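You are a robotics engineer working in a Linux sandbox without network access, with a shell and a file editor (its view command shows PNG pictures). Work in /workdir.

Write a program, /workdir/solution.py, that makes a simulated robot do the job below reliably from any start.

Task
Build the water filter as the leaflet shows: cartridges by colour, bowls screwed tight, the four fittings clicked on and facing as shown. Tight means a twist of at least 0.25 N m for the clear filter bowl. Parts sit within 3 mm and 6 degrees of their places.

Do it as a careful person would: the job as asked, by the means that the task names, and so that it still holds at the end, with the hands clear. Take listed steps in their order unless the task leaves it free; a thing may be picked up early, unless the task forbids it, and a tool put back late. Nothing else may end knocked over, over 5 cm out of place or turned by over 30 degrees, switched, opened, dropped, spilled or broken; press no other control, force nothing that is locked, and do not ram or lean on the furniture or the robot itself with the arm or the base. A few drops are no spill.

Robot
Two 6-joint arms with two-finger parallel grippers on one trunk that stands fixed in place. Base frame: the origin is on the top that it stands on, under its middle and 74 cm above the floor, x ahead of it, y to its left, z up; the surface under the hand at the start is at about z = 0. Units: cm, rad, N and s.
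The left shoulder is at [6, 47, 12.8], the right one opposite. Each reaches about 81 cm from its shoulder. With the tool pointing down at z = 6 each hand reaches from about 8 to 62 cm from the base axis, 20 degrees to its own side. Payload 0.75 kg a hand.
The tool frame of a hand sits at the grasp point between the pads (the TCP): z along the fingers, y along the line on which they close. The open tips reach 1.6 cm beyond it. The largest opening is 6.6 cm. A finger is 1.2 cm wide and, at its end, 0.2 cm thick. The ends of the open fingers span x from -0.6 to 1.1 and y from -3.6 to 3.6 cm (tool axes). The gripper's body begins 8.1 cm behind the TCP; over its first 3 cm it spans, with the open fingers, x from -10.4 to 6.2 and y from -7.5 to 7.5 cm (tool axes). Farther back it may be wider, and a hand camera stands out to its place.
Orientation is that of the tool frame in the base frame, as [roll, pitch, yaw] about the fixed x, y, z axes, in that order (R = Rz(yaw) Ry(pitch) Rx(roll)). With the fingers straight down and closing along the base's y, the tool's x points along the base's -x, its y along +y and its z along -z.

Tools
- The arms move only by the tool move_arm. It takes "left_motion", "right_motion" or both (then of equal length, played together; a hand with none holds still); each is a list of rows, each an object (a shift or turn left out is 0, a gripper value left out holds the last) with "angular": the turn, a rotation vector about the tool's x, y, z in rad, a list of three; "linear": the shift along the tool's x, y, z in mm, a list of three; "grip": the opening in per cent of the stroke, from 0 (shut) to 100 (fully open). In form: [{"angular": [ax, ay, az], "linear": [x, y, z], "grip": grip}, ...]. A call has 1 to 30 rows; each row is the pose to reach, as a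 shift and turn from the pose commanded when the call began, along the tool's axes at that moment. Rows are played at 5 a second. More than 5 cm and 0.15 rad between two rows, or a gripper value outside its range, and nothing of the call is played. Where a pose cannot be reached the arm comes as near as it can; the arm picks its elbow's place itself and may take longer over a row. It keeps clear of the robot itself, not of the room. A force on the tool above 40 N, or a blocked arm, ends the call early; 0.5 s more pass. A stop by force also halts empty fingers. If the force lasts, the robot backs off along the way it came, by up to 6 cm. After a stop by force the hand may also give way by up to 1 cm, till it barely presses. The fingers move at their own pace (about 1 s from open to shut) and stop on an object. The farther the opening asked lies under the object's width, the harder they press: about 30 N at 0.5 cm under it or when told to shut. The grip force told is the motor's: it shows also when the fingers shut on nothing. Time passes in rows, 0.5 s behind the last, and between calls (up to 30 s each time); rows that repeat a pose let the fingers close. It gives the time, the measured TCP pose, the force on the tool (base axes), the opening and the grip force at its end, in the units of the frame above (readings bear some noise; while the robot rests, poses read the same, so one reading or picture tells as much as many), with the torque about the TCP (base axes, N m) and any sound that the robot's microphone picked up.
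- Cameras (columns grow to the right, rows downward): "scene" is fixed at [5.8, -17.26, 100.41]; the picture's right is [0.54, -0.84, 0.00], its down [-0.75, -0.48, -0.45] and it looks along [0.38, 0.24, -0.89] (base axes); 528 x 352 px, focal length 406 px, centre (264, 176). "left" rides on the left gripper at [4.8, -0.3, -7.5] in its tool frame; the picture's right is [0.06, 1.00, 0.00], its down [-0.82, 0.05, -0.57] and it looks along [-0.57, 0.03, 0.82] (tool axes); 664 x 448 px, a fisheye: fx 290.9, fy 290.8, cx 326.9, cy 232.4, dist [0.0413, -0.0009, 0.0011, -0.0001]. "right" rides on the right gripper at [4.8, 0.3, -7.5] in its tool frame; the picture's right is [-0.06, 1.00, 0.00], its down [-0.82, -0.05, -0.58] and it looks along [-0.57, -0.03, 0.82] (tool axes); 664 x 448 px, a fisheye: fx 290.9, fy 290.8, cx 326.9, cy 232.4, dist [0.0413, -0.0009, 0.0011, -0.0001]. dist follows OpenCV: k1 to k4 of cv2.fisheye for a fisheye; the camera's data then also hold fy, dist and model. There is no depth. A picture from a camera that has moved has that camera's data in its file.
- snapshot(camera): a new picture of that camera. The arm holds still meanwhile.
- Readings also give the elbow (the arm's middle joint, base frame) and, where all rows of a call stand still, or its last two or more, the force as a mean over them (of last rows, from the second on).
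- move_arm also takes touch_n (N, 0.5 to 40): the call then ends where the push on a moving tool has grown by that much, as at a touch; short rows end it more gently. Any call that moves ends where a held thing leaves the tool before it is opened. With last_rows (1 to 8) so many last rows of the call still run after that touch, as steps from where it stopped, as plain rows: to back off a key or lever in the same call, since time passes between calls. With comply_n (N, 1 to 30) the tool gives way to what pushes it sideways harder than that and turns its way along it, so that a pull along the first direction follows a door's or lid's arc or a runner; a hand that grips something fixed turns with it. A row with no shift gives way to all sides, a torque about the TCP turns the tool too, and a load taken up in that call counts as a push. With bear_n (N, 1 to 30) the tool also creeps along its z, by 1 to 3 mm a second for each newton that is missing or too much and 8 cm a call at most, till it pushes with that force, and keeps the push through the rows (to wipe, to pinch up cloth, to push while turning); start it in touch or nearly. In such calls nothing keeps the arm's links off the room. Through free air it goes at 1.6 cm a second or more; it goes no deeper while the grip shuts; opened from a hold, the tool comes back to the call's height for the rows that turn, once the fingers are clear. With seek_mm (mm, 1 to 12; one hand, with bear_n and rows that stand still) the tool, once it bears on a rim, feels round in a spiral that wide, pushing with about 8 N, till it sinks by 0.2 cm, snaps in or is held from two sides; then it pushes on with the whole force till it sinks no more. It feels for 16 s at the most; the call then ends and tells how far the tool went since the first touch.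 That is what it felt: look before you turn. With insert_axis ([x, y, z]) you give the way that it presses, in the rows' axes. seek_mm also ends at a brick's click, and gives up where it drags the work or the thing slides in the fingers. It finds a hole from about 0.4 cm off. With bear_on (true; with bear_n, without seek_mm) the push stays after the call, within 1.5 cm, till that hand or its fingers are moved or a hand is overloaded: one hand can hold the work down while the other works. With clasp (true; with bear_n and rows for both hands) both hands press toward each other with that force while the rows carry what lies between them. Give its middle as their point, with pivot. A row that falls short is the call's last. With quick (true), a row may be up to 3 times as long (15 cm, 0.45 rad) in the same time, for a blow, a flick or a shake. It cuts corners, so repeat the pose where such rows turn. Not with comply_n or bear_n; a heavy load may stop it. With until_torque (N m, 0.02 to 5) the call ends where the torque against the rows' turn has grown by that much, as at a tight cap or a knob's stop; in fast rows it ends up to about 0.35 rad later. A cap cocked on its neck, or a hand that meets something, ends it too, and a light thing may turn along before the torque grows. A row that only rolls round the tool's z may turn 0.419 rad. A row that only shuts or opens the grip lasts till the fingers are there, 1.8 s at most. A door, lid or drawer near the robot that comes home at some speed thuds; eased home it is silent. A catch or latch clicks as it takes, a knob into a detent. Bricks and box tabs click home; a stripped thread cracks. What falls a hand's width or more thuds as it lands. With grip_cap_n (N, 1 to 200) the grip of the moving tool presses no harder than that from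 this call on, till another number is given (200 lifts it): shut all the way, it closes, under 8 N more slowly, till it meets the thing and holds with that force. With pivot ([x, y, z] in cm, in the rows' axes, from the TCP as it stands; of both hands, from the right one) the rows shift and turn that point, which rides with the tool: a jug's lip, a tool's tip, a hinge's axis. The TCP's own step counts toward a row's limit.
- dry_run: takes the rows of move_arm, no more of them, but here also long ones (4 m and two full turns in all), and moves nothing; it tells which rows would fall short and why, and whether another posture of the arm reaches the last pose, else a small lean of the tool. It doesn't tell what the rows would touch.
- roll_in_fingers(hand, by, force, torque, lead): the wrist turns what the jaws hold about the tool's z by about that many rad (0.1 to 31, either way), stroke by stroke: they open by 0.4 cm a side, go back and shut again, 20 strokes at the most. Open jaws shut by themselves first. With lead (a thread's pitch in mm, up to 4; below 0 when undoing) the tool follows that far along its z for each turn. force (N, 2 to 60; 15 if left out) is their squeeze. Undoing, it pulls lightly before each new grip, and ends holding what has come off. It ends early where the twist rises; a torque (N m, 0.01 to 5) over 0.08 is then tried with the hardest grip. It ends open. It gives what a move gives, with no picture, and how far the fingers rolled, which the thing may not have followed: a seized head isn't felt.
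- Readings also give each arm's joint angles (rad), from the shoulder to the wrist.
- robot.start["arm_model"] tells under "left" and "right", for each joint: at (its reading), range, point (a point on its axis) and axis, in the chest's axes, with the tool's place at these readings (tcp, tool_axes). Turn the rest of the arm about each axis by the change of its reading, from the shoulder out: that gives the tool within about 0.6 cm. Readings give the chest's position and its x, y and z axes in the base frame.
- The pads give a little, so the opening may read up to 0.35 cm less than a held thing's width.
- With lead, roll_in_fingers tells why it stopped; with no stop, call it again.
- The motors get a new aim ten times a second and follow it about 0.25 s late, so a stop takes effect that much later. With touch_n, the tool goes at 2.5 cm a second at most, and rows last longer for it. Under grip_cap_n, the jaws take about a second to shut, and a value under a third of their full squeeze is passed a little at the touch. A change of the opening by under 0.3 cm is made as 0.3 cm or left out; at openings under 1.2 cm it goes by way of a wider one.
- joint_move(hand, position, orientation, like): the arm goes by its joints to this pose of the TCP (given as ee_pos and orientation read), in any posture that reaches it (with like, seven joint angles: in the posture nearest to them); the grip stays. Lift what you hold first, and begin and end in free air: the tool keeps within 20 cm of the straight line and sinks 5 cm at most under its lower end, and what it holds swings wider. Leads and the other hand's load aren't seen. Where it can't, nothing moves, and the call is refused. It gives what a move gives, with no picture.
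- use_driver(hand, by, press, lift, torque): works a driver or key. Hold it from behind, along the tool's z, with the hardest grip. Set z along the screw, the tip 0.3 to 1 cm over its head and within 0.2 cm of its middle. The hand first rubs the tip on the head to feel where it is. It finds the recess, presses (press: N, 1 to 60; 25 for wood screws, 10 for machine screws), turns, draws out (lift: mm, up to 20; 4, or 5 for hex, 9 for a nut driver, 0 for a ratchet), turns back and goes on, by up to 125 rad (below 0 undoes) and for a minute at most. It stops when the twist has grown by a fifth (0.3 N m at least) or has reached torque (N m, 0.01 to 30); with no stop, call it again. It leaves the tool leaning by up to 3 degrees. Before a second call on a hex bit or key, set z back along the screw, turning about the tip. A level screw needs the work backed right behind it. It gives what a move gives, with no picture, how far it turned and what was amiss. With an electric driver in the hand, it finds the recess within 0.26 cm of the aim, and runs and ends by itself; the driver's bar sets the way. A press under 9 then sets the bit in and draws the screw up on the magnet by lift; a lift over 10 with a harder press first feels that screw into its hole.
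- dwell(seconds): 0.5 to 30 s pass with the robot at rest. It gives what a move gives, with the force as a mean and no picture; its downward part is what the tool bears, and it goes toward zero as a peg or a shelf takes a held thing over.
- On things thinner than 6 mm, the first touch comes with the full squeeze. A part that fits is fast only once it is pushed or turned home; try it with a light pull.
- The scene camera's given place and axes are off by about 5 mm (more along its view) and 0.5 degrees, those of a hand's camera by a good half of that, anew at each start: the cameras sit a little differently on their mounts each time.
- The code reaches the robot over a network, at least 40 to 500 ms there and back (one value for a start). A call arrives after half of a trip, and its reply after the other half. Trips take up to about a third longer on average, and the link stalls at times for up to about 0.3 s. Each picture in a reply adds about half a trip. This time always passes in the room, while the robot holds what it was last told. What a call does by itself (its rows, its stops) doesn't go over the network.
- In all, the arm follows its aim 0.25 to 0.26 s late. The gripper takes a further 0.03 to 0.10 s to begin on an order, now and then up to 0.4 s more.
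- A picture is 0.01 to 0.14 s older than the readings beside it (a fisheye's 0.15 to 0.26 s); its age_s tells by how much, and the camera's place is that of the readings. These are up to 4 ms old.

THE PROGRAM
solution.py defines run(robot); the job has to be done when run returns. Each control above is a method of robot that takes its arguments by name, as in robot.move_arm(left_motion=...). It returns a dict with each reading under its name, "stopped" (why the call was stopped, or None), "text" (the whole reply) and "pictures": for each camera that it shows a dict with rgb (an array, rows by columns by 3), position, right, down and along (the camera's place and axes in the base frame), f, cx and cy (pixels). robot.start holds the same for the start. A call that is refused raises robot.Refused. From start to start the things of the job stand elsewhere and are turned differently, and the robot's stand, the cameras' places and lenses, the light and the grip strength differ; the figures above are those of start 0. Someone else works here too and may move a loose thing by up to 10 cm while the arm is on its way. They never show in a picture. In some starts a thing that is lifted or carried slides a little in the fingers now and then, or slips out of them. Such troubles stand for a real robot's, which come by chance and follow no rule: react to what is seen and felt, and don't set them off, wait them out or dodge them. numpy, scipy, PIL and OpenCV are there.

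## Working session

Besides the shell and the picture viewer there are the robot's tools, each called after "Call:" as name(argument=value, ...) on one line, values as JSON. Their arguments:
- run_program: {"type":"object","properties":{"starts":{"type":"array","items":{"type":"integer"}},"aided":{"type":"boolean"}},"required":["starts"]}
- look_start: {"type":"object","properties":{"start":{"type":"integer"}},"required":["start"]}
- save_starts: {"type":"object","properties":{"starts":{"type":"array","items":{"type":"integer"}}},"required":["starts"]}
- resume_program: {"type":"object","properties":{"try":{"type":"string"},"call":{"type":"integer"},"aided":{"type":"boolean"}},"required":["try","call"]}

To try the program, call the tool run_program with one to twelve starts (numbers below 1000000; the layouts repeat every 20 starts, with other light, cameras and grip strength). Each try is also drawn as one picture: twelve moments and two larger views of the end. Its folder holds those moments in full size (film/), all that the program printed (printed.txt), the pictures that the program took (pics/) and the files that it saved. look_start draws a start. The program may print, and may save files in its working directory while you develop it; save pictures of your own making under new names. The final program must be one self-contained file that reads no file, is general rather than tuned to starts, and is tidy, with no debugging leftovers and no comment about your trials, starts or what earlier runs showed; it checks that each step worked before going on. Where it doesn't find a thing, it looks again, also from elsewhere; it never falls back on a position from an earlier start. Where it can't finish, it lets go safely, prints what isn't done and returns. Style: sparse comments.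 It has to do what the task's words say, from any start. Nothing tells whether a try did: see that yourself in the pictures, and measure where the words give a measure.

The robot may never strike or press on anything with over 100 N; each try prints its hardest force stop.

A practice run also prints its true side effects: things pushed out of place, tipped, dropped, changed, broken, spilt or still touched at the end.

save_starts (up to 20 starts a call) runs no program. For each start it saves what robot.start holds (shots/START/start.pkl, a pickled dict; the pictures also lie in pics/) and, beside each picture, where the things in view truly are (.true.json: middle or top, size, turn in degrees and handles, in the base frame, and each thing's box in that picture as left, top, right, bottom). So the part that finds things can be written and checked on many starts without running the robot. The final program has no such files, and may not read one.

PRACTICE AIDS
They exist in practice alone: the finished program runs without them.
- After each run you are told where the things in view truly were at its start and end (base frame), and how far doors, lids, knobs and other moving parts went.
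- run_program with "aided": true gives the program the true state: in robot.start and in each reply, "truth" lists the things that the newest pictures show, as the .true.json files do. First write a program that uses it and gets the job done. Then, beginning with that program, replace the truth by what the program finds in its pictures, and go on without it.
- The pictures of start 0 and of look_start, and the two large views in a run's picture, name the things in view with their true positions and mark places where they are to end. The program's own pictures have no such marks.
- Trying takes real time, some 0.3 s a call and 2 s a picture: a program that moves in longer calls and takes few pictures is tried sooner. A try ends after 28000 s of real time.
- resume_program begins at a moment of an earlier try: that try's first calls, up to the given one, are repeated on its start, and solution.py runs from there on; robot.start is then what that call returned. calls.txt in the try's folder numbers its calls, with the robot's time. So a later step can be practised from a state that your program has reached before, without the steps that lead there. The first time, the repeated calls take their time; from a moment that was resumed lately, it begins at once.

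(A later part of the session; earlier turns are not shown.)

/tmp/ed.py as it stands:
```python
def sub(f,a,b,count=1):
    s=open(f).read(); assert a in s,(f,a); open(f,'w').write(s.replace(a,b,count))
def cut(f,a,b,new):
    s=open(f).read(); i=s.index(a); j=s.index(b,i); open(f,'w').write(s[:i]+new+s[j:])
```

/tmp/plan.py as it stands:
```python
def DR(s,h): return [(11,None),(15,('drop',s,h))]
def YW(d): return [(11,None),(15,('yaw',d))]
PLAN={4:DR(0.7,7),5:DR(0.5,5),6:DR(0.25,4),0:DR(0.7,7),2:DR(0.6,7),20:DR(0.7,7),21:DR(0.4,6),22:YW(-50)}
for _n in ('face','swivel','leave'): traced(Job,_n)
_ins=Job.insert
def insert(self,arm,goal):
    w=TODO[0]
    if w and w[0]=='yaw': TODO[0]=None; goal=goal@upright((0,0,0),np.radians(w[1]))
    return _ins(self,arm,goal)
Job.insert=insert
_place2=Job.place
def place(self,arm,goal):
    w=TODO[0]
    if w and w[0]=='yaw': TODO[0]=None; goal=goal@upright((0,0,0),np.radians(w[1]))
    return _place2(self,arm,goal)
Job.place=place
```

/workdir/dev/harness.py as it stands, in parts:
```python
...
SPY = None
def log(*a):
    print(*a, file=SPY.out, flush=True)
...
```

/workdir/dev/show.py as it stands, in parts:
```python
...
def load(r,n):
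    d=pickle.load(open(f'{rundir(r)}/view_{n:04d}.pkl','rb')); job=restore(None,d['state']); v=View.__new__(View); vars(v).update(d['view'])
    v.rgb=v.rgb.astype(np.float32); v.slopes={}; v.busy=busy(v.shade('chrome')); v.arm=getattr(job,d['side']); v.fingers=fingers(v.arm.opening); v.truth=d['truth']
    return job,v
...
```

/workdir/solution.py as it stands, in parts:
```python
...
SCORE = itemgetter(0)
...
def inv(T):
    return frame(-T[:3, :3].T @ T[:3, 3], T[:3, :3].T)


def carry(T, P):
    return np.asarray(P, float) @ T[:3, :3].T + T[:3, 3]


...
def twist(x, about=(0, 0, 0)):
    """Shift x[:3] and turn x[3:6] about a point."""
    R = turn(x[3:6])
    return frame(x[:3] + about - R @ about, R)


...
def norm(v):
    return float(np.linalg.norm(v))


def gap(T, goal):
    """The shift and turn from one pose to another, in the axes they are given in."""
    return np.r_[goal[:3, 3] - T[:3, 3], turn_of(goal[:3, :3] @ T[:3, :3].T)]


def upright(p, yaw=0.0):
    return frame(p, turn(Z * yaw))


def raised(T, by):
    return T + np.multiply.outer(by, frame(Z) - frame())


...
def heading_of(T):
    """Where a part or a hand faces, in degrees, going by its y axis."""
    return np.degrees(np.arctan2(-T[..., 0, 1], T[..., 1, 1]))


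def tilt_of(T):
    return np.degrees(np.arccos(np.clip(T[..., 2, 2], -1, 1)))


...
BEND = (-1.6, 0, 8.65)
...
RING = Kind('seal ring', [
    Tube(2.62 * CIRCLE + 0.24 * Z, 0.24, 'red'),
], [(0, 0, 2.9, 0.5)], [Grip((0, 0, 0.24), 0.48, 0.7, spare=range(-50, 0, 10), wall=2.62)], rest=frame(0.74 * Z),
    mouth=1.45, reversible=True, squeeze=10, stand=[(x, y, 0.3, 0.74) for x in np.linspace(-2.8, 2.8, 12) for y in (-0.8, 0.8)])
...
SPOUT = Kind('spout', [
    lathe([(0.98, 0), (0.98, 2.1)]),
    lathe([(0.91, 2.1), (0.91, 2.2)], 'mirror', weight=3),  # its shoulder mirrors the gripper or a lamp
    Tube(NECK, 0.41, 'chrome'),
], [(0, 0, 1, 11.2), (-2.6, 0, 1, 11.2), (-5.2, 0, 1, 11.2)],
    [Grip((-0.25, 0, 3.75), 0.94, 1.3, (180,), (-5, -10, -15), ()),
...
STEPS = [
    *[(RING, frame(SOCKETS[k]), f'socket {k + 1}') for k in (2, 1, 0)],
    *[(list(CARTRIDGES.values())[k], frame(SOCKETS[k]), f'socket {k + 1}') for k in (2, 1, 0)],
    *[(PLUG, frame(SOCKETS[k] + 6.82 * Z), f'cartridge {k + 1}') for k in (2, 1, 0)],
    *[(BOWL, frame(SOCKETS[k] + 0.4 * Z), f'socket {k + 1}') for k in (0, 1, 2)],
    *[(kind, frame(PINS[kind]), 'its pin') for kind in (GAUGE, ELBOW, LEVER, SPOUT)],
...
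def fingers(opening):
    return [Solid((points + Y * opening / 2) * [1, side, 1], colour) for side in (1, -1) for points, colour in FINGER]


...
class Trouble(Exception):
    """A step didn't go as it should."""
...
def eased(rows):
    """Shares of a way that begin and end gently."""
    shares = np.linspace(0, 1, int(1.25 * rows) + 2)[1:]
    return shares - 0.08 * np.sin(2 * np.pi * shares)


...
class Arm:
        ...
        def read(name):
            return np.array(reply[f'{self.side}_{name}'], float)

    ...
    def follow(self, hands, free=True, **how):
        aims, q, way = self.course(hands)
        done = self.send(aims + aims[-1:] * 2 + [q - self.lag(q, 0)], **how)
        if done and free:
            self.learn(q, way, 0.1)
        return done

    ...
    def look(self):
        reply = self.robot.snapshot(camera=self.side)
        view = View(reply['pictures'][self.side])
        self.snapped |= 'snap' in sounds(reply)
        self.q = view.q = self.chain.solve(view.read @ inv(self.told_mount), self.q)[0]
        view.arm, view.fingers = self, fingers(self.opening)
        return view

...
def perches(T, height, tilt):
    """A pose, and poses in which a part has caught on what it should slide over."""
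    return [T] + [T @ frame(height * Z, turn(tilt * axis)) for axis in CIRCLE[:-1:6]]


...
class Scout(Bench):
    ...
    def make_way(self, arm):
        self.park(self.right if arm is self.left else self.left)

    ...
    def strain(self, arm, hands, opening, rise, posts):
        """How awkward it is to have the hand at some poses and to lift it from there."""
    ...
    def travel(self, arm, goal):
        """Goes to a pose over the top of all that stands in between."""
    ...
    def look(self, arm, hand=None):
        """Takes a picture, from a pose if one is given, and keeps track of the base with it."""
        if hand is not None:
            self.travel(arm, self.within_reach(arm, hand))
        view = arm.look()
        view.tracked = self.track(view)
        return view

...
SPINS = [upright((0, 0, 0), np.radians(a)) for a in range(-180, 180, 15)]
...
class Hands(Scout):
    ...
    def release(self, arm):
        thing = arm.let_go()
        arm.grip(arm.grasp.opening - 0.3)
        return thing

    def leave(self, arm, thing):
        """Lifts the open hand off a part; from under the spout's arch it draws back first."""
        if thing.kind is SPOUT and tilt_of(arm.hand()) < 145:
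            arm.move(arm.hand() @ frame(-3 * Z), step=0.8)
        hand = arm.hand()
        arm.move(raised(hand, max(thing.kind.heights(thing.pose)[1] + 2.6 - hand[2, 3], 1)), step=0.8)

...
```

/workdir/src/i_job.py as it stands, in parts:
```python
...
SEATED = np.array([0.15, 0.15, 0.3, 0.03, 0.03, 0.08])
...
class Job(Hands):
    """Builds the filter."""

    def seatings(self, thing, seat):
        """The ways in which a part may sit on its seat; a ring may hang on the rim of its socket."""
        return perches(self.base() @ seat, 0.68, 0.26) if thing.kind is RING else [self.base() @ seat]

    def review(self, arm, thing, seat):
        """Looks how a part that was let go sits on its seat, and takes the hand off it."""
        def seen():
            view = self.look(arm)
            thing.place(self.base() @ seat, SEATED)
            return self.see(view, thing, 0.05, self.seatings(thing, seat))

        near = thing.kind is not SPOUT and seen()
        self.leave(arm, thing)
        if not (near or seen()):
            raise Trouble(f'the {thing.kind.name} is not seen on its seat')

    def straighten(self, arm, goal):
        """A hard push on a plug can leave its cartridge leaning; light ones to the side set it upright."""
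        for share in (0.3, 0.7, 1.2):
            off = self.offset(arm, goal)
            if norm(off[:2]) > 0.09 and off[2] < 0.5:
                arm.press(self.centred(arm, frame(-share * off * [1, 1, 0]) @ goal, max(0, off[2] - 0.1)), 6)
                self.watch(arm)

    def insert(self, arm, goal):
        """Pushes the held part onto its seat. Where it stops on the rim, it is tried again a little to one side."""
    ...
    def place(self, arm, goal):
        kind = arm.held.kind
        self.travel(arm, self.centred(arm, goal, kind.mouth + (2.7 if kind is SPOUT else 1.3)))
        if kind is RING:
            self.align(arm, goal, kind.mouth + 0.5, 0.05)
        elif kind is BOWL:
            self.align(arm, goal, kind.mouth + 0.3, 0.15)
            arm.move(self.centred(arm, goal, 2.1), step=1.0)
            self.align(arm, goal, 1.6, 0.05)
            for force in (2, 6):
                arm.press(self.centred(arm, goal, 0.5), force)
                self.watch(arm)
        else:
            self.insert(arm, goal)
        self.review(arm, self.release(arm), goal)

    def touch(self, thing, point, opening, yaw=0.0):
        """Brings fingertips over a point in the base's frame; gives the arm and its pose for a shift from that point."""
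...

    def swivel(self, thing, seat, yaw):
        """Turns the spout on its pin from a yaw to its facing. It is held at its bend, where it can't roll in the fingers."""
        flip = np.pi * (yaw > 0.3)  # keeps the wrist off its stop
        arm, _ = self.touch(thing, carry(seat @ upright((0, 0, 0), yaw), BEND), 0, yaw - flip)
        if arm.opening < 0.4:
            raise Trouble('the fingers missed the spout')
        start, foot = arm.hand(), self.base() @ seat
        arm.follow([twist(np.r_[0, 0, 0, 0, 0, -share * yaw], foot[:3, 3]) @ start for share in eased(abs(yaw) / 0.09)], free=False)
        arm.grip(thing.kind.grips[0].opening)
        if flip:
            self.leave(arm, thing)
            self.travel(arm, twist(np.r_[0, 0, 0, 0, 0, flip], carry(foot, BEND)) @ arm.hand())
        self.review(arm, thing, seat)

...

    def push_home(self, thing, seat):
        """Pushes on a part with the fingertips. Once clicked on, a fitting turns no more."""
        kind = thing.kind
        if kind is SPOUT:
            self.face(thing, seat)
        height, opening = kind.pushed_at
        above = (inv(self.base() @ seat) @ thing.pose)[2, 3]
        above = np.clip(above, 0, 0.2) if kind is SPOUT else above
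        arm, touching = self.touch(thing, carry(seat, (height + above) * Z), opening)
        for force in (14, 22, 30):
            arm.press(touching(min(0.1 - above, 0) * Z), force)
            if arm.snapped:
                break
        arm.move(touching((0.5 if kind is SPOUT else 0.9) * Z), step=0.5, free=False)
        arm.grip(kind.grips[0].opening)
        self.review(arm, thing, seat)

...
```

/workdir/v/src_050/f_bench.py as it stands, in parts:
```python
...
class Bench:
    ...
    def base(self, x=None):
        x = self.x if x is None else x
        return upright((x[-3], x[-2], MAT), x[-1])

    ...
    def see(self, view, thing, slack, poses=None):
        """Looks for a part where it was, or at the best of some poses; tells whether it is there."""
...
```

```bash
cd /workdir; python3 - <<'E'
exec(open('/tmp/ed.py').read())
f='src/i_job.py'
cut(f,'    def seatings(self','    def straighten(','''    def seatings(self, thing, seat):
        """The ways in which a part may sit on its seat: a ring may hang on the socket's rim, the spout may face any way."""
        T = self.base() @ seat
        return perches(T, 0.68, 0.26) if thing.kind is RING else [T @ spin for spin in SPINS] if thing.kind is SPOUT else [T]

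    def seen_on(self, arm, thing, seat):
        view = self.look(arm)
        thing.place(self.base() @ seat, SEATED)
        return self.see(view, thing, 0.05, self.seatings(thing, seat))

    def review(self, arm, thing, seat):
        """Looks how a part that was let go sits on its seat, and takes the hand off it."""
        near = thing.kind is not SPOUT and self.seen_on(arm, thing, seat)
        self.leave(arm, thing)
        if not (near or self.seen_on(arm, thing, seat)):
            raise Trouble(f'the {thing.kind.name} is not seen on its seat')

''')
sub(f,'''        self.review(arm, self.release(arm), goal)
''','''        thing = self.release(arm)
        if kind is SPOUT:
            self.leave(arm, thing)
        else:
            self.review(arm, thing, goal)
''')
cut(f,'    def swivel(self','    def push_home(','''    def yaw(self, thing, seat):
        return np.radians(heading_of(inv(self.base() @ seat) @ thing.pose))

    def sight(self, thing, seat):
        """Looks down on the spout from behind its arch; from elsewhere its yaw doesn't show for sure."""
        grip, posts, options = thing.kind.grips[0], self.posts(thing), []
        for arm, spin in product(self.arms, SPINS):
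            hand = raised(self.base() @ seat @ spin @ grip.hand(180, grip.leans[0]), thing.kind.top - grip.point[2] + 2.3)
            cost = self.strain(arm, hand, grip.opening, 0, posts) + norm(gap(arm.hand(), hand)[:3]) / 30
            options.append((cost + 20 * abs(self.yaw(thing, seat @ spin)), arm, hand))
        cost, arm, hand = min(options, key=SCORE)
        if cost == np.inf:
            raise Trouble('no hand can look at the spout')
        self.make_way(arm)
        arm.width = grip.opening
        self.travel(arm, hand)
        if not self.seen_on(arm, thing, seat):
            raise Trouble('the spout is not seen on its pin')

    def swivel(self, thing, seat):
        """Turns the spout on its pin to its facing. It is held at its bend, where it can't roll in the fingers."""
        yaw = self.yaw(thing, seat)
        flip = np.pi * (yaw > 0.3)  # keeps the wrist off its stop
        arm, _ = self.touch(thing, carry(seat @ upright((0, 0, 0), yaw), BEND), 0, yaw - flip)
        if arm.opening < 0.4:
            raise Trouble('the fingers missed the spout')
        start, foot = arm.hand(), self.base() @ seat
        arm.follow([twist(np.r_[0, 0, 0, 0, 0, -share * yaw], foot[:3, 3]) @ start for share in eased(abs(yaw) / 0.09)], free=False)
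        arm.grip(thing.kind.grips[0].opening)
        thing.place(foot, SEATED)
        self.leave(arm, thing)

    def face(self, thing, seat):
        """Turns the spout till it is seen to face as it should. Where it faces otherwise than thought, it is looked at anew."""
        for within in (0.03, 0.04, 0.05, 0.05, 0.06, 0.07):
            expected = self.yaw(thing, seat)
            self.sight(thing, seat)
            if abs(self.yaw(thing, seat) - expected) < 0.4:
                if abs(self.yaw(thing, seat)) < within:
                    return
                self.swivel(thing, seat)
        raise Trouble('the spout would not face as it should')

''')
E
python3 dev/build.py && cp solution.py v/solution_053.py && python3 -m pyflakes solution.py 2>/dev/null; grep -n "def place" -A5 src/f_bench.py; grep -n "def heading_of" -A4 src/*.py; grep -n "def tilt_of" -A3 src/*.py
cat > /tmp/sight.py <<'E'
import sys; sys.path.insert(0,'/workdir/dev')
from show import *
for r,n in (('049_start20',163),('049_start23',163),('052_start4',292)):
    job,v=load(r,n); thing=[t for t in job.things if t.kind is SPOUT][0]; seat=STEPS[15][1]
    h=inv(job.base()@seat)@v.arm.hand(v.q); g=SPOUT.grips[0]; m=raised(g.hand(180,g.leans[0]),SPOUT.top-g.point[2]+2.3)
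    print(h[:3,3].round(2),tilt_of(h).round(),heading_of(h).round(),'|',m[:3,3].round(2),tilt_of(m).round(),heading_of(m).round())
    job.make_way=lambda a:0; job.seen_on=lambda *a:True
    job.travel=lambda arm,hand: print(arm.side,round(heading_of(inv(job.base())@hand)-180)%360,end='; ')
    for y in (0,5,-90,-60,45,60,75,120):
        thing.place(job.base()@seat@upright((0,0,0),np.radians(y))); print(y,end=' -> '); job.sight(thing,seat)
    print()
E
python3 /tmp/sight.py
```

```text
24:    def place(self, pose, spread=0.4 * STANDING):
25-        self.pose, self.doubt = pose, np.diag(spread ** 2)
26-
27-    def middle(self):
28-        return carry(self.pose, self.kind.middle)
29-
src/a_geom.py:77:def heading_of(T):
src/a_geom.py-78-    """Where a part or a hand faces, in degrees, going by its y axis."""
src/a_geom.py-79-    return np.degrees(np.arctan2(-T[..., 0, 1], T[..., 1, 1]))
src/a_geom.py-80-
src/a_geom.py-81-
src/a_geom.py:82:def tilt_of(T):
src/a_geom.py-83-    return np.degrees(np.arccos(np.clip(T[..., 2, 2], -1, 1)))
[-0.61  0.   14.11] 175.0 -180.0 | [-0.56  0.   13.68] 175.0 180.0
0 -> right 0; 5 -> right 0; -90 -> right 270; -60 -> right 300; 45 -> right 30; 60 -> right 60; 75 -> right 75; 120 -> right 120; 
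[-0.51 -0.09 14.1 ] 175.0 180.0 | [-0.56  0.   13.68] 175.0 180.0
0 -> right 0; 5 -> right 0; -90 -> right 270; -60 -> right 300; 45 -> right 30; 60 -> right 75; 75 -> right 75; 120 -> right 120; 
[-2.12 -0.03 13.42] 175.0 -180.0 | [-0.56  0.   13.68] 175.0 180.0
0 -> right 0; 5 -> right 0; -90 -> right 270; -60 -> right 300; 45 -> right 30; 60 -> right 75; 75 -> right 75; 120 -> right 120; 
```

```bash
cd /workdir; sed -i 's/thing.kind.top - grip.point\[2\] + 2.3/thing.kind.top - grip.point[2] + 2.7/' src/i_job.py; python3 dev/build.py && cp solution.py v/solution_053.py
sed -i "s/('face','swivel','leave')/('face','swivel','leave','sight')/" /tmp/plan.py; cat >> /tmp/plan.py <<'E'
_seen=Job.seen_on
def seen_on(self,arm,thing,seat):
    r=_seen(self,arm,thing,seat); off=inv(self.base()@seat)@thing.pose
    log(f'{SPY.n} SEEN',r,thing.kind.name,off[:3,3],f'tilt {tilt_of(off):.1f} yaw {heading_of(off):.1f}'); return r
Job.seen_on=seen_on
E
python3 dev/build.py dev/harness.py dev/xl.py dev/full.py dev/which.py dev/x_drop.py /tmp/plan.py
```

```text
(no output)
```

Call:
run_program(starts=[20,6,2,4], aided=true)

```text
start 20: the program ran to its end; ended at 731 s after 330 calls; force stops 3, the hardest at 49 N; side effects: none; picture: runs/053_start20/film.png
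truly, at the start (base frame, cm): water filter base middle [40.4, -2.5, 3.3], turned -89.0 degrees; red seal ring middle [26.7, 30.7, 2.0], turned -89.0 degrees; yellow filter cartridge middle [43.3, 23.6, 4.9], turned -89.0 degrees; blue end plug middle [35.2, 30.9, 2.3], turned -89.0 degrees; red seal ring middle [26.8, 23.2, 2.0], turned -89.0 degrees; black filter cartridge middle [43.2, 31.1, 4.9], turned -89.0 degrees; blue end plug middle [35.3, 23.4, 2.3], turned -89.0 degrees; red seal ring middle [27.0, 15.7, 2.0], turned -89.0 degrees; green filter cartridge middle [43.5, 16.1, 4.9], turned -89.0 degrees; blue end plug middle [35.5, 15.9, 2.3], turned -89.0 degrees; clear filter bowl middle [43.8, -22.4, 5.8], turned -89.0 degrees; clear filter bowl middle [44.1, -32.4, 5.8], turned -89.0 degrees; clear filter bowl middle [35.1, -36.1, 5.8], turned -89.0 degrees; grey inlet elbow middle [27.2, 6.0, 2.6], turned -89.0 degrees; filter gauge middle [27.4, -3.8, 3.7], turned -89.0 degrees; red filter lever middle [27.7, -12.3, 2.5], turned -89.0 degrees
truly, at the end (base frame, cm): water filter base middle [40.4, -2.5, 3.3], turned -89.0 degrees; red seal ring middle [26.7, 30.7, 2.0], turned -89.0 degrees; yellow filter cartridge middle [43.3, 23.6, 4.9], turned -89.0 degrees; blue end plug middle [35.2, 30.9, 2.3], turned -89.0 degrees; red seal ring middle [26.8, 23.2, 2.0], turned -89.0 degrees; black filter cartridge middle [43.2, 31.1, 4.9], turned -89.0 degrees; blue end plug middle [35.3, 23.4, 2.3], turned -89.0 degrees; red seal ring middle [27.0, 15.7, 2.0], turned -89.0 degrees; green filter cartridge middle [43.5, 16.1, 4.9], turned -89.0 degrees; blue end plug middle [35.5, 15.9, 2.3], turned -89.0 degrees; clear filter bowl middle [43.0,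 -11.0, 8.8], turned 97.0 degrees; clear filter bowl middle [44.1, -32.4, 5.8], turned -89.0 degrees; clear filter bowl middle [35.1, -36.1, 5.8], turned -89.0 degrees; grey inlet elbow middle [27.2, 6.0, 2.6], turned -89.0 degrees; filter gauge middle [27.4, -3.8, 3.7], turned -89.0 degrees; red filter lever middle [27.8, -12.2, 2.5], turned -90.0 degrees
Trying again: test drop of spout.
Trying again: the right hand met something.
Trying again: the right hand met something.
Trying again: the right hand met something.
calls 330 pics 75 real 1247

start 6: the program ran to its end; ended at 569 s after 226 calls; force stops 0; side effects: none; picture: runs/053_start6/film.png
truly, at the start (base frame, cm): water filter base middle [39.8, -0.4, 3.3], turned -91.0 degrees; red seal ring middle [27.7, 33.5, 2.0], turned -91.0 degrees; yellow filter cartridge middle [44.0, 25.6, 4.9], turned -91.0 degrees; blue end plug middle [36.2, 33.3, 2.3], turned -91.0 degrees; red seal ring middle [27.5, 26.0, 2.0], turned -91.0 degrees; black filter cartridge middle [44.2, 33.1, 4.9], turned -91.0 degrees; blue end plug middle [36.0, 25.8, 2.3], turned -91.0 degrees; red seal ring middle [27.3, 18.5, 2.0], turned -91.0 degrees; green filter cartridge middle [43.8, 18.1, 4.9], turned -91.0 degrees; blue end plug middle [35.8, 18.3, 2.3], turned -91.0 degrees; clear filter bowl middle [42.3, -20.4, 5.8], turned -91.0 degrees; clear filter bowl middle [42.1, -30.4, 5.8], turned -91.0 degrees; clear filter bowl middle [33.0, -33.7, 5.8], turned -91.0 degrees; grey inlet elbow middle [27.1, 8.8, 2.6], turned -91.0 degrees; filter gauge middle [26.8, -1.0, 3.7], turned -91.0 degrees; red filter lever middle [26.7, -9.5, 2.5], turned -91.0 degrees
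truly, at the end (base frame, cm): water filter base middle [39.8, -0.3, 3.3], turned -91.0 degrees; red seal ring middle [27.7, 33.5, 2.0], turned -91.0 degrees; yellow filter cartridge middle [44.0, 25.6, 4.9], turned -91.0 degrees; blue end plug middle [36.2, 33.3, 2.3], turned -91.0 degrees; red seal ring middle [27.5, 26.0, 2.0], turned -91.0 degrees; black filter cartridge middle [44.2, 33.1, 4.9], turned -91.0 degrees; blue end plug middle [36.0, 25.8, 2.3], turned -91.0 degrees; red seal ring middle [27.3, 18.5, 2.0], turned -91.0 degrees; green filter cartridge middle [43.8, 18.1, 4.9], turned -91.0 degrees; blue end plug middle [35.8, 18.3, 2.3], turned -91.0 degrees; clear filter bowl middle [42.0, -9.0, 8.8], turned 118.0 degrees; clear filter bowl middle [42.1, -30.4, 5.8], turned -91.0 degrees; clear filter bowl middle [33.0, -33.7, 5.8], turned -91.0 degrees; grey inlet elbow middle [27.1, 8.8, 2.6], turned -91.0 degrees; filter gauge middle [26.8, -1.0, 3.7], turned -91.0 degrees; red filter lever middle [26.7, -9.5, 2.5], turned -91.0 degrees
Trying again: test drop of spout.
calls 226 pics 56 real 1009

start 2: the program ran to its end; ended at 614 s after 250 calls; force stops 0; side effects: none; picture: runs/053_start2/film.png
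truly, at the start (base frame, cm): water filter base middle [39.8, -0.6, 3.3], turned -88.0 degrees; red seal ring middle [25.8, 32.6, 2.0], turned -88.0 degrees; yellow filter cartridge middle [42.5, 25.5, 4.9], turned -88.0 degrees; blue end plug middle [34.3, 32.8, 2.3], turned -88.0 degrees; red seal ring middle [26.0, 25.1, 2.0], turned -88.0 degrees; black filter cartridge middle [42.3, 33.0, 4.9], turned -88.0 degrees; blue end plug middle [34.5, 25.3, 2.3], turned -88.0 degrees; red seal ring middle [26.3, 17.6, 2.0], turned -88.0 degrees; green filter cartridge middle [42.7, 18.0, 4.9], turned -88.0 degrees; blue end plug middle [34.7, 17.8, 2.3], turned -88.0 degrees; clear filter bowl middle [43.3, -20.5, 5.8], turned -88.0 degrees; clear filter bowl middle [43.6, -30.5, 5.8], turned -88.0 degrees; clear filter bowl middle [34.7, -34.2, 5.8], turned -88.0 degrees; grey inlet elbow middle [26.5, 7.9, 2.6], turned -88.0 degrees; filter gauge middle [26.8, -1.9, 3.7], turned -88.0 degrees; red filter lever middle [27.1, -10.4, 2.5], turned -88.0 degrees
truly, at the end (base frame, cm): water filter base middle [39.7, -0.5, 3.3], turned -88.0 degrees; red seal ring middle [25.8, 32.6, 2.0], turned -88.0 degrees; yellow filter cartridge middle [42.5, 25.5, 4.9], turned -88.0 degrees; blue end plug middle [34.3, 32.8, 2.3], turned -88.0 degrees; red seal ring middle [26.1, 25.1, 2.0], turned -88.0 degrees; black filter cartridge middle [42.3, 33.0, 4.9], turned -88.0 degrees; blue end plug middle [34.5, 25.3, 2.3], turned -88.0 degrees; red seal ring middle [26.3, 17.6, 2.0], turned -88.0 degrees; green filter cartridge middle [42.7, 18.0, 4.9], turned -88.0 degrees; blue end plug middle [34.8, 17.8, 2.3], turned -88.0 degrees; clear filter bowl middle [42.4,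 -9.1, 8.8], turned 95.0 degrees; clear filter bowl middle [43.6, -30.5, 5.8], turned -88.0 degrees; clear filter bowl middle [34.7, -34.2, 5.8], turned -88.0 degrees; grey inlet elbow middle [26.5, 7.9, 2.6], turned -88.0 degrees; filter gauge middle [26.8, -1.9, 3.7], turned -88.0 degrees; red filter lever middle [27.1, -10.4, 2.5], turned -88.0 degrees
Trying again: the bowl is not where it was.
Trying again: test drop of spout.
calls 250 pics 61 real 1069

start 4: the program ran to its end; ended at 969 s after 468 calls; force stops 0; side effects: none; picture: runs/053_start4/film.png
truly, at the start (base frame, cm): water filter base middle [39.9, 0.3, 3.3], turned -92.0 degrees; red seal ring middle [28.1, 34.2, 2.0], turned -92.0 degrees; yellow filter cartridge middle [44.3, 26.1, 4.9], turned -92.0 degrees; blue end plug middle [36.6, 33.9, 2.3], turned -92.0 degrees; red seal ring middle [27.8, 26.7, 2.0], turned -92.0 degrees; black filter cartridge middle [44.6, 33.6, 4.9], turned -92.0 degrees; blue end plug middle [36.3, 26.4, 2.3], turned -92.0 degrees; red seal ring middle [27.5, 19.2, 2.0], turned -92.0 degrees; green filter cartridge middle [44.0, 18.6, 4.9], turned -92.0 degrees; blue end plug middle [36.0, 18.9, 2.3], turned -92.0 degrees; clear filter bowl middle [42.2, -19.8, 5.8], turned -92.0 degrees; clear filter bowl middle [41.9, -29.8, 5.8], turned -92.0 degrees; clear filter bowl middle [32.7, -33.0, 5.8], turned -92.0 degrees; grey inlet elbow middle [27.2, 9.5, 2.6], turned -92.0 degrees; filter gauge middle [26.9, -0.3, 3.7], turned -92.0 degrees; red filter lever middle [26.7, -8.8, 2.5], turned -92.0 degrees
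truly, at the end (base frame, cm): water filter base middle [39.9, 0.3, 3.3], turned -92.0 degrees; red seal ring middle [28.1, 34.2, 2.0], turned -92.0 degrees; yellow filter cartridge middle [44.3, 26.1, 4.9], turned -92.0 degrees; blue end plug middle [36.6, 33.9, 2.3], turned -92.0 degrees; red seal ring middle [27.8, 26.7, 2.0], turned -92.0 degrees; black filter cartridge middle [44.6, 33.6, 4.9], turned -92.0 degrees; blue end plug middle [36.3, 26.4, 2.3], turned -92.0 degrees; red seal ring middle [27.5, 19.2, 2.0], turned -92.0 degrees; green filter cartridge middle [44.0, 18.6, 4.9], turned -92.0 degrees; blue end plug middle [36.0, 18.9, 2.3], turned -92.0 degrees; clear filter bowl middle [42.0, -8.4, 8.8], turned 99.0 degrees; clear filter bowl middle [41.9, -29.8, 5.8], turned -92.0 degrees; clear filter bowl middle [32.7, -33.0, 5.8], turned -92.0 degrees; grey inlet elbow middle [27.2, 9.5, 2.6], turned -92.0 degrees; filter gauge middle [26.9, -0.3, 3.7], turned -92.0 degrees; red filter lever middle [26.7, -8.6, 2.5], turned -98.0 degrees
Trying again: test drop of spout.
Trying again: the spout would not go on.
calls 468 pics 107 real 1726
```

```bash
cd /workdir; cp v/solution_053.py solution.py; for s in 20 6 2 4; do echo "== $s"; sed -n '/===== spout/,$p' runs/053_start$s/log.txt | grep -E "SEEN|swivel|!!|REFOUND|DROPPED| pick |heard: snap|force|stopped" | cut -c1-190 | sed 's/truth None//'; done
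```

```text
== 20
148 pick (spout[ 31.43 -24.26   1.31]t6h-1 <28.7 right g20 lean 5 side 180 lift 0.00 to h180 l5 goal [ -4.41 -11.6    2.6 ]t0h0>) -> None
DROPPED spout [ 34.37 -17.29   7.34]t2h1
!! 152 advance: Trouble test drop of spout
159 REFOUND True spout[ 34.17 -17.64   1.71]t93h-127 [ 28.21 -18.5    1.47] 
  # 168 [4.6s 396] joint_move 0 {'hand': 'right'} [28.84, -15.4, 3.55] F [-4.0, -4.9, 5.3] T [0.5, 0.16, 0.49] o 2.55 0.0 stopped (right hand): the force on the tool passed its limit at 49 N
!! 168 settle: Trouble the right hand met something
176 REFOUND True spout[ 34.2  -17.71   1.92]t94h-111 [ 28.23 -18.46   1.56] 
  # 183 [6.0s 447] joint_move 0 {'hand': 'right'} [28.76, -15.62, 3.5] F [-4.8, -3.2, 6.0] T [0.51, 0.18, 0.55] o 2.55 0.1 stopped (right hand): the force on the tool passed its limit at 40 
!! 183 settle: Trouble the right hand met something
191 REFOUND True spout[ 34.31 -17.59   1.58]t91h-171 [ 28.34 -18.39   1.57] 
  # 198 [6.6s 500] joint_move 0 {'hand': 'right'} [28.74, -15.59, 3.74] F [-3.8, -3.7, 5.7] T [0.5, 0.19, 0.52] o 2.55 0.0 stopped (right hand): the force on the tool passed its limit at 40 
!! 198 settle: Trouble the right hand met something
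206 REFOUND True spout[ 34.25 -17.7    1.67]t91h-55 [ 28.28 -18.5    1.5 ] 
222 pick (spout[ 34.19 -17.67   1.75]t91h-44 <67.5 right g21 lean 60 side 90 lift 0.00 to h-0 l60 goal [ -4.41 -11.6    2.6 ]t0h-90>) -> None
300 SEEN True spout [-0.06 -0.01  0.89] tilt 0.5 yaw -84.2
312 swivel (spout[ 35.74 -14.27   3.6 ]t0h1 [ -4.41 -11.6    2.6 ]t0h-0) -> None
314 SEEN True spout [-0.15  0.03  0.22] tilt 1.0 yaw -1.1
  # 322 [9.5s 712] move_arm 13  [35.61, -13.81, 7.52] F [-0.6, -0.3, -0.3] T [0.16, -0.21, 0.03] o 1.41 0.1  heard: snap | stops so far: 3, the hardest at 49 N
326 SEEN True spout [0.11 0.02 0.14] tilt 0.8 yaw -2.3
== 6
144 pick (spout[ 31.08 -21.41   1.27]t6h-3 <28.6 right g20 lean 5 side 180 lift 0.00 to h180 l5 goal [ -4.41 -11.6    2.6 ]t0h0>) -> None
DROPPED spout [ 32.09 -18.99   4.41]t4h-3
!! 148 advance: Trouble test drop of spout
155 REFOUND True spout[ 31.37 -19.39   1.76]t93h76 [ 25.49 -20.62   1.37] 
170 pick (spout[ 31.23 -19.26   1.88]t93h80 <46.5 right g21 lean 50 side -90 lift 0.00 to h30 l50 goal [ -4.41 -11.6    2.6 ]t0h120>) -> None
194 SEEN True spout [ 0.11 -0.11  0.37] tilt 0.3 yaw 130.3
207 swivel (spout[ 35.84 -11.55   3.6 ]t0h-1 [ -4.41 -11.6    2.6 ]t0h-0) -> None
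211 SEEN True spout [-0.23 -0.02  0.3 ] tilt 1.4 yaw -1.2
  # 219 [9.0s 549] move_arm 13  [34.88, -12.74, 7.57] F [-2.2, -2.4, -1.8] T [0.02, -0.05, -0.01] o 1.32 0.0  heard: snap
223 SEEN True spout [ 0.05 -0.03  0.15] tilt 0.4 yaw -3.4
== 2
165 pick (spout[ 31.5  -22.49   1.28]t6h-0 <28.6 right g20 lean 5 side 180 lift 0.00 to h180 l5 goal [ -4.41 -11.6    2.6 ]t0h0>) -> None
DROPPED spout [ 34.   -16.47   7.37]t2h1
!! 169 advance: Trouble test drop of spout
176 REFOUND True spout[ 34.14 -18.21   1.79]t92h51 [ 28.2  -19.12   1.33] 
188 pick (spout[ 34.23 -18.     1.93]t93h60 <45.6 right g21 lean 50 side 90 lift 0.00 to h-150 l50 goal [ -4.41 -11.6    2.6 ]t0h120>) -> None
216 SEEN True spout [ 0.01 -0.23  0.3 ] tilt 1.4 yaw 118.1
229 swivel (spout[ 35.72 -12.42   3.6 ]t0h2 [ -4.41 -11.6    2.6 ]t0h-0) -> None
233 SEEN True spout [-0.28 -0.06  0.12] tilt 1.6 yaw -0.5
  # 242 [10.7s 593] move_arm 13  [35.35, -12.66, 7.51] F [0.6, 0.4, 0.1] T [0.02, -0.11, 0.02] o 1.31 0.0  heard: snap
246 SEEN True spout [0.13 0.08 0.05] tilt 1.2 yaw -0.6
== 4
151 pick (spout[ 29.69 -21.29   1.26]t6h-5 <28.0 right g20 lean 5 side 180 lift 0.00 to h180 l5 goal [ -4.41 -11.6    2.6 ]t0h0>) -> None
DROPPED spout [ 33.12 -14.59   7.23]t1h-3
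!! 155 advance: Trouble test drop of spout
162 REFOUND True spout[ 32.73 -14.92   1.61]t92h-169 [ 26.76 -15.73   1.57] 
179 pick (spout[ 32.84 -15.05   1.46]t92h-173 <50.2 right g21 lean 60 side 90 lift 0.00 to h-0 l60 goal [ -4.41 -11.6    2.6 ]t0h-90>) -> None
!! 371 insert: Trouble the spout would not go on
395 REFOUND True spout[ 32.52 -14.89   1.75]t94h-127 [ 26.58 -15.83   1.44] 
409 pick (spout[ 32.5  -14.91   1.92]t93h-111 <49.8 right g21 lean 60 side 90 lift 0.00 to h-0 l60 goal [ -4.41 -11.6    2.6 ]t0h-90>) -> None
436 SEEN True spout [-0.01  0.18  0.45] tilt 0.7 yaw -88.0
449 swivel (spout[ 34.66 -11.6    3.6 ]t0h-3 [ -4.41 -11.6    2.6 ]t0h-0) -> None
451 SEEN True spout [-0.22  0.02  0.2 ] tilt 1.2 yaw -0.3
  # 460 [9.7s 947] move_arm 13  [34.11, -10.65, 7.54] F [-4.3, -3.0, -2.8] T [0.16, -0.24, 0.02] o 1.33 0.1  heard: snap
464 SEEN True spout [0.09 0.05 0.11] tilt 0.7 yaw -0.0
```

```bash
cd /workdir; for r in 041 050 051 052 053; do for d in runs/${r}_*; do echo -n "$(basename $d | cut -d_ -f2 | sed s/start//):$(wc -l < $d/calls.txt):$(stat -c %y $d/solution.py | cut -c12-16)-$(stat -c %y $d/film.png | cut -c12-16)/$(ls -tr $d/pics/*.png | head -1 | xargs stat -c %y | cut -c12-16) "; done; echo; done; nproc; cmp solution.py v/solution_053.py && diff v/solution_050.py solution.py | grep -c '^[<>]'
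```

```text
32:818:22:39-00:00/00:00 33:763:22:38-00:00/00:00 34:312:22:39-00:00/00:00 35:813:22:38-00:00/00:00 36:776:22:39-00:00/00:00 37:773:22:38-00:00/00:00 38:776:22:38-00:00/00:00 39:884:22:39-00:00/00:00 40:448:22:39-00:00/00:00 41:819:22:39-00:00/00:00 42:852:22:39-00:00/00:00 43:858:22:39-00:00/00:00 
44:859:02:03-00:00/00:00 45:843:02:03-00:00/00:00 46:836:02:03-00:00/00:00 47:814:02:03-00:00/00:00 48:796:02:04-00:00/00:00 49:802:02:04-00:00/00:00 50:847:02:03-00:00/00:00 51:813:02:04-00:00/00:00 52:794:02:04-00:00/00:00 53:761:02:03-00:00/00:00 54:810:02:03-00:00/00:00 55:824:02:03-00:00/00:00 
56:799:03:21-00:00/00:00 57:798:03:22-00:00/00:00 58:788:03:22-00:00/00:00 59:805:03:21-00:00/00:00 60:938:03:21-00:00/00:00 61:779:03:22-00:00/00:00 62:848:03:21-00:00/00:00 63:768:03:21-00:00/00:00 64:818:03:22-00:00/00:00 65:797:03:21-00:00/00:00 66:827:03:21-00:00/00:00 67:903:03:21-00:00/00:00 
0:269:05:21-00:00/00:00 2:272:05:21-00:00/00:00 20:311:05:21-00:00/00:00 21:222:05:21-00:00/00:00 22:222:05:21-00:00/00:00 4:310:05:21-00:00/00:00 5:240:05:21-00:00/00:00 6:284:05:21-00:00/00:00 
2:250:05:52-00:00/00:00 20:330:05:52-00:00/00:00 4:468:05:52-00:00/00:00 6:226:05:52-00:00/00:00 
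2
87
```

```bash
cd /workdir
cmp solution.py v/solution_053.py && cp -r src v/src_053; grep -c "SPY\|truth" solution.py
```

```text
0
```

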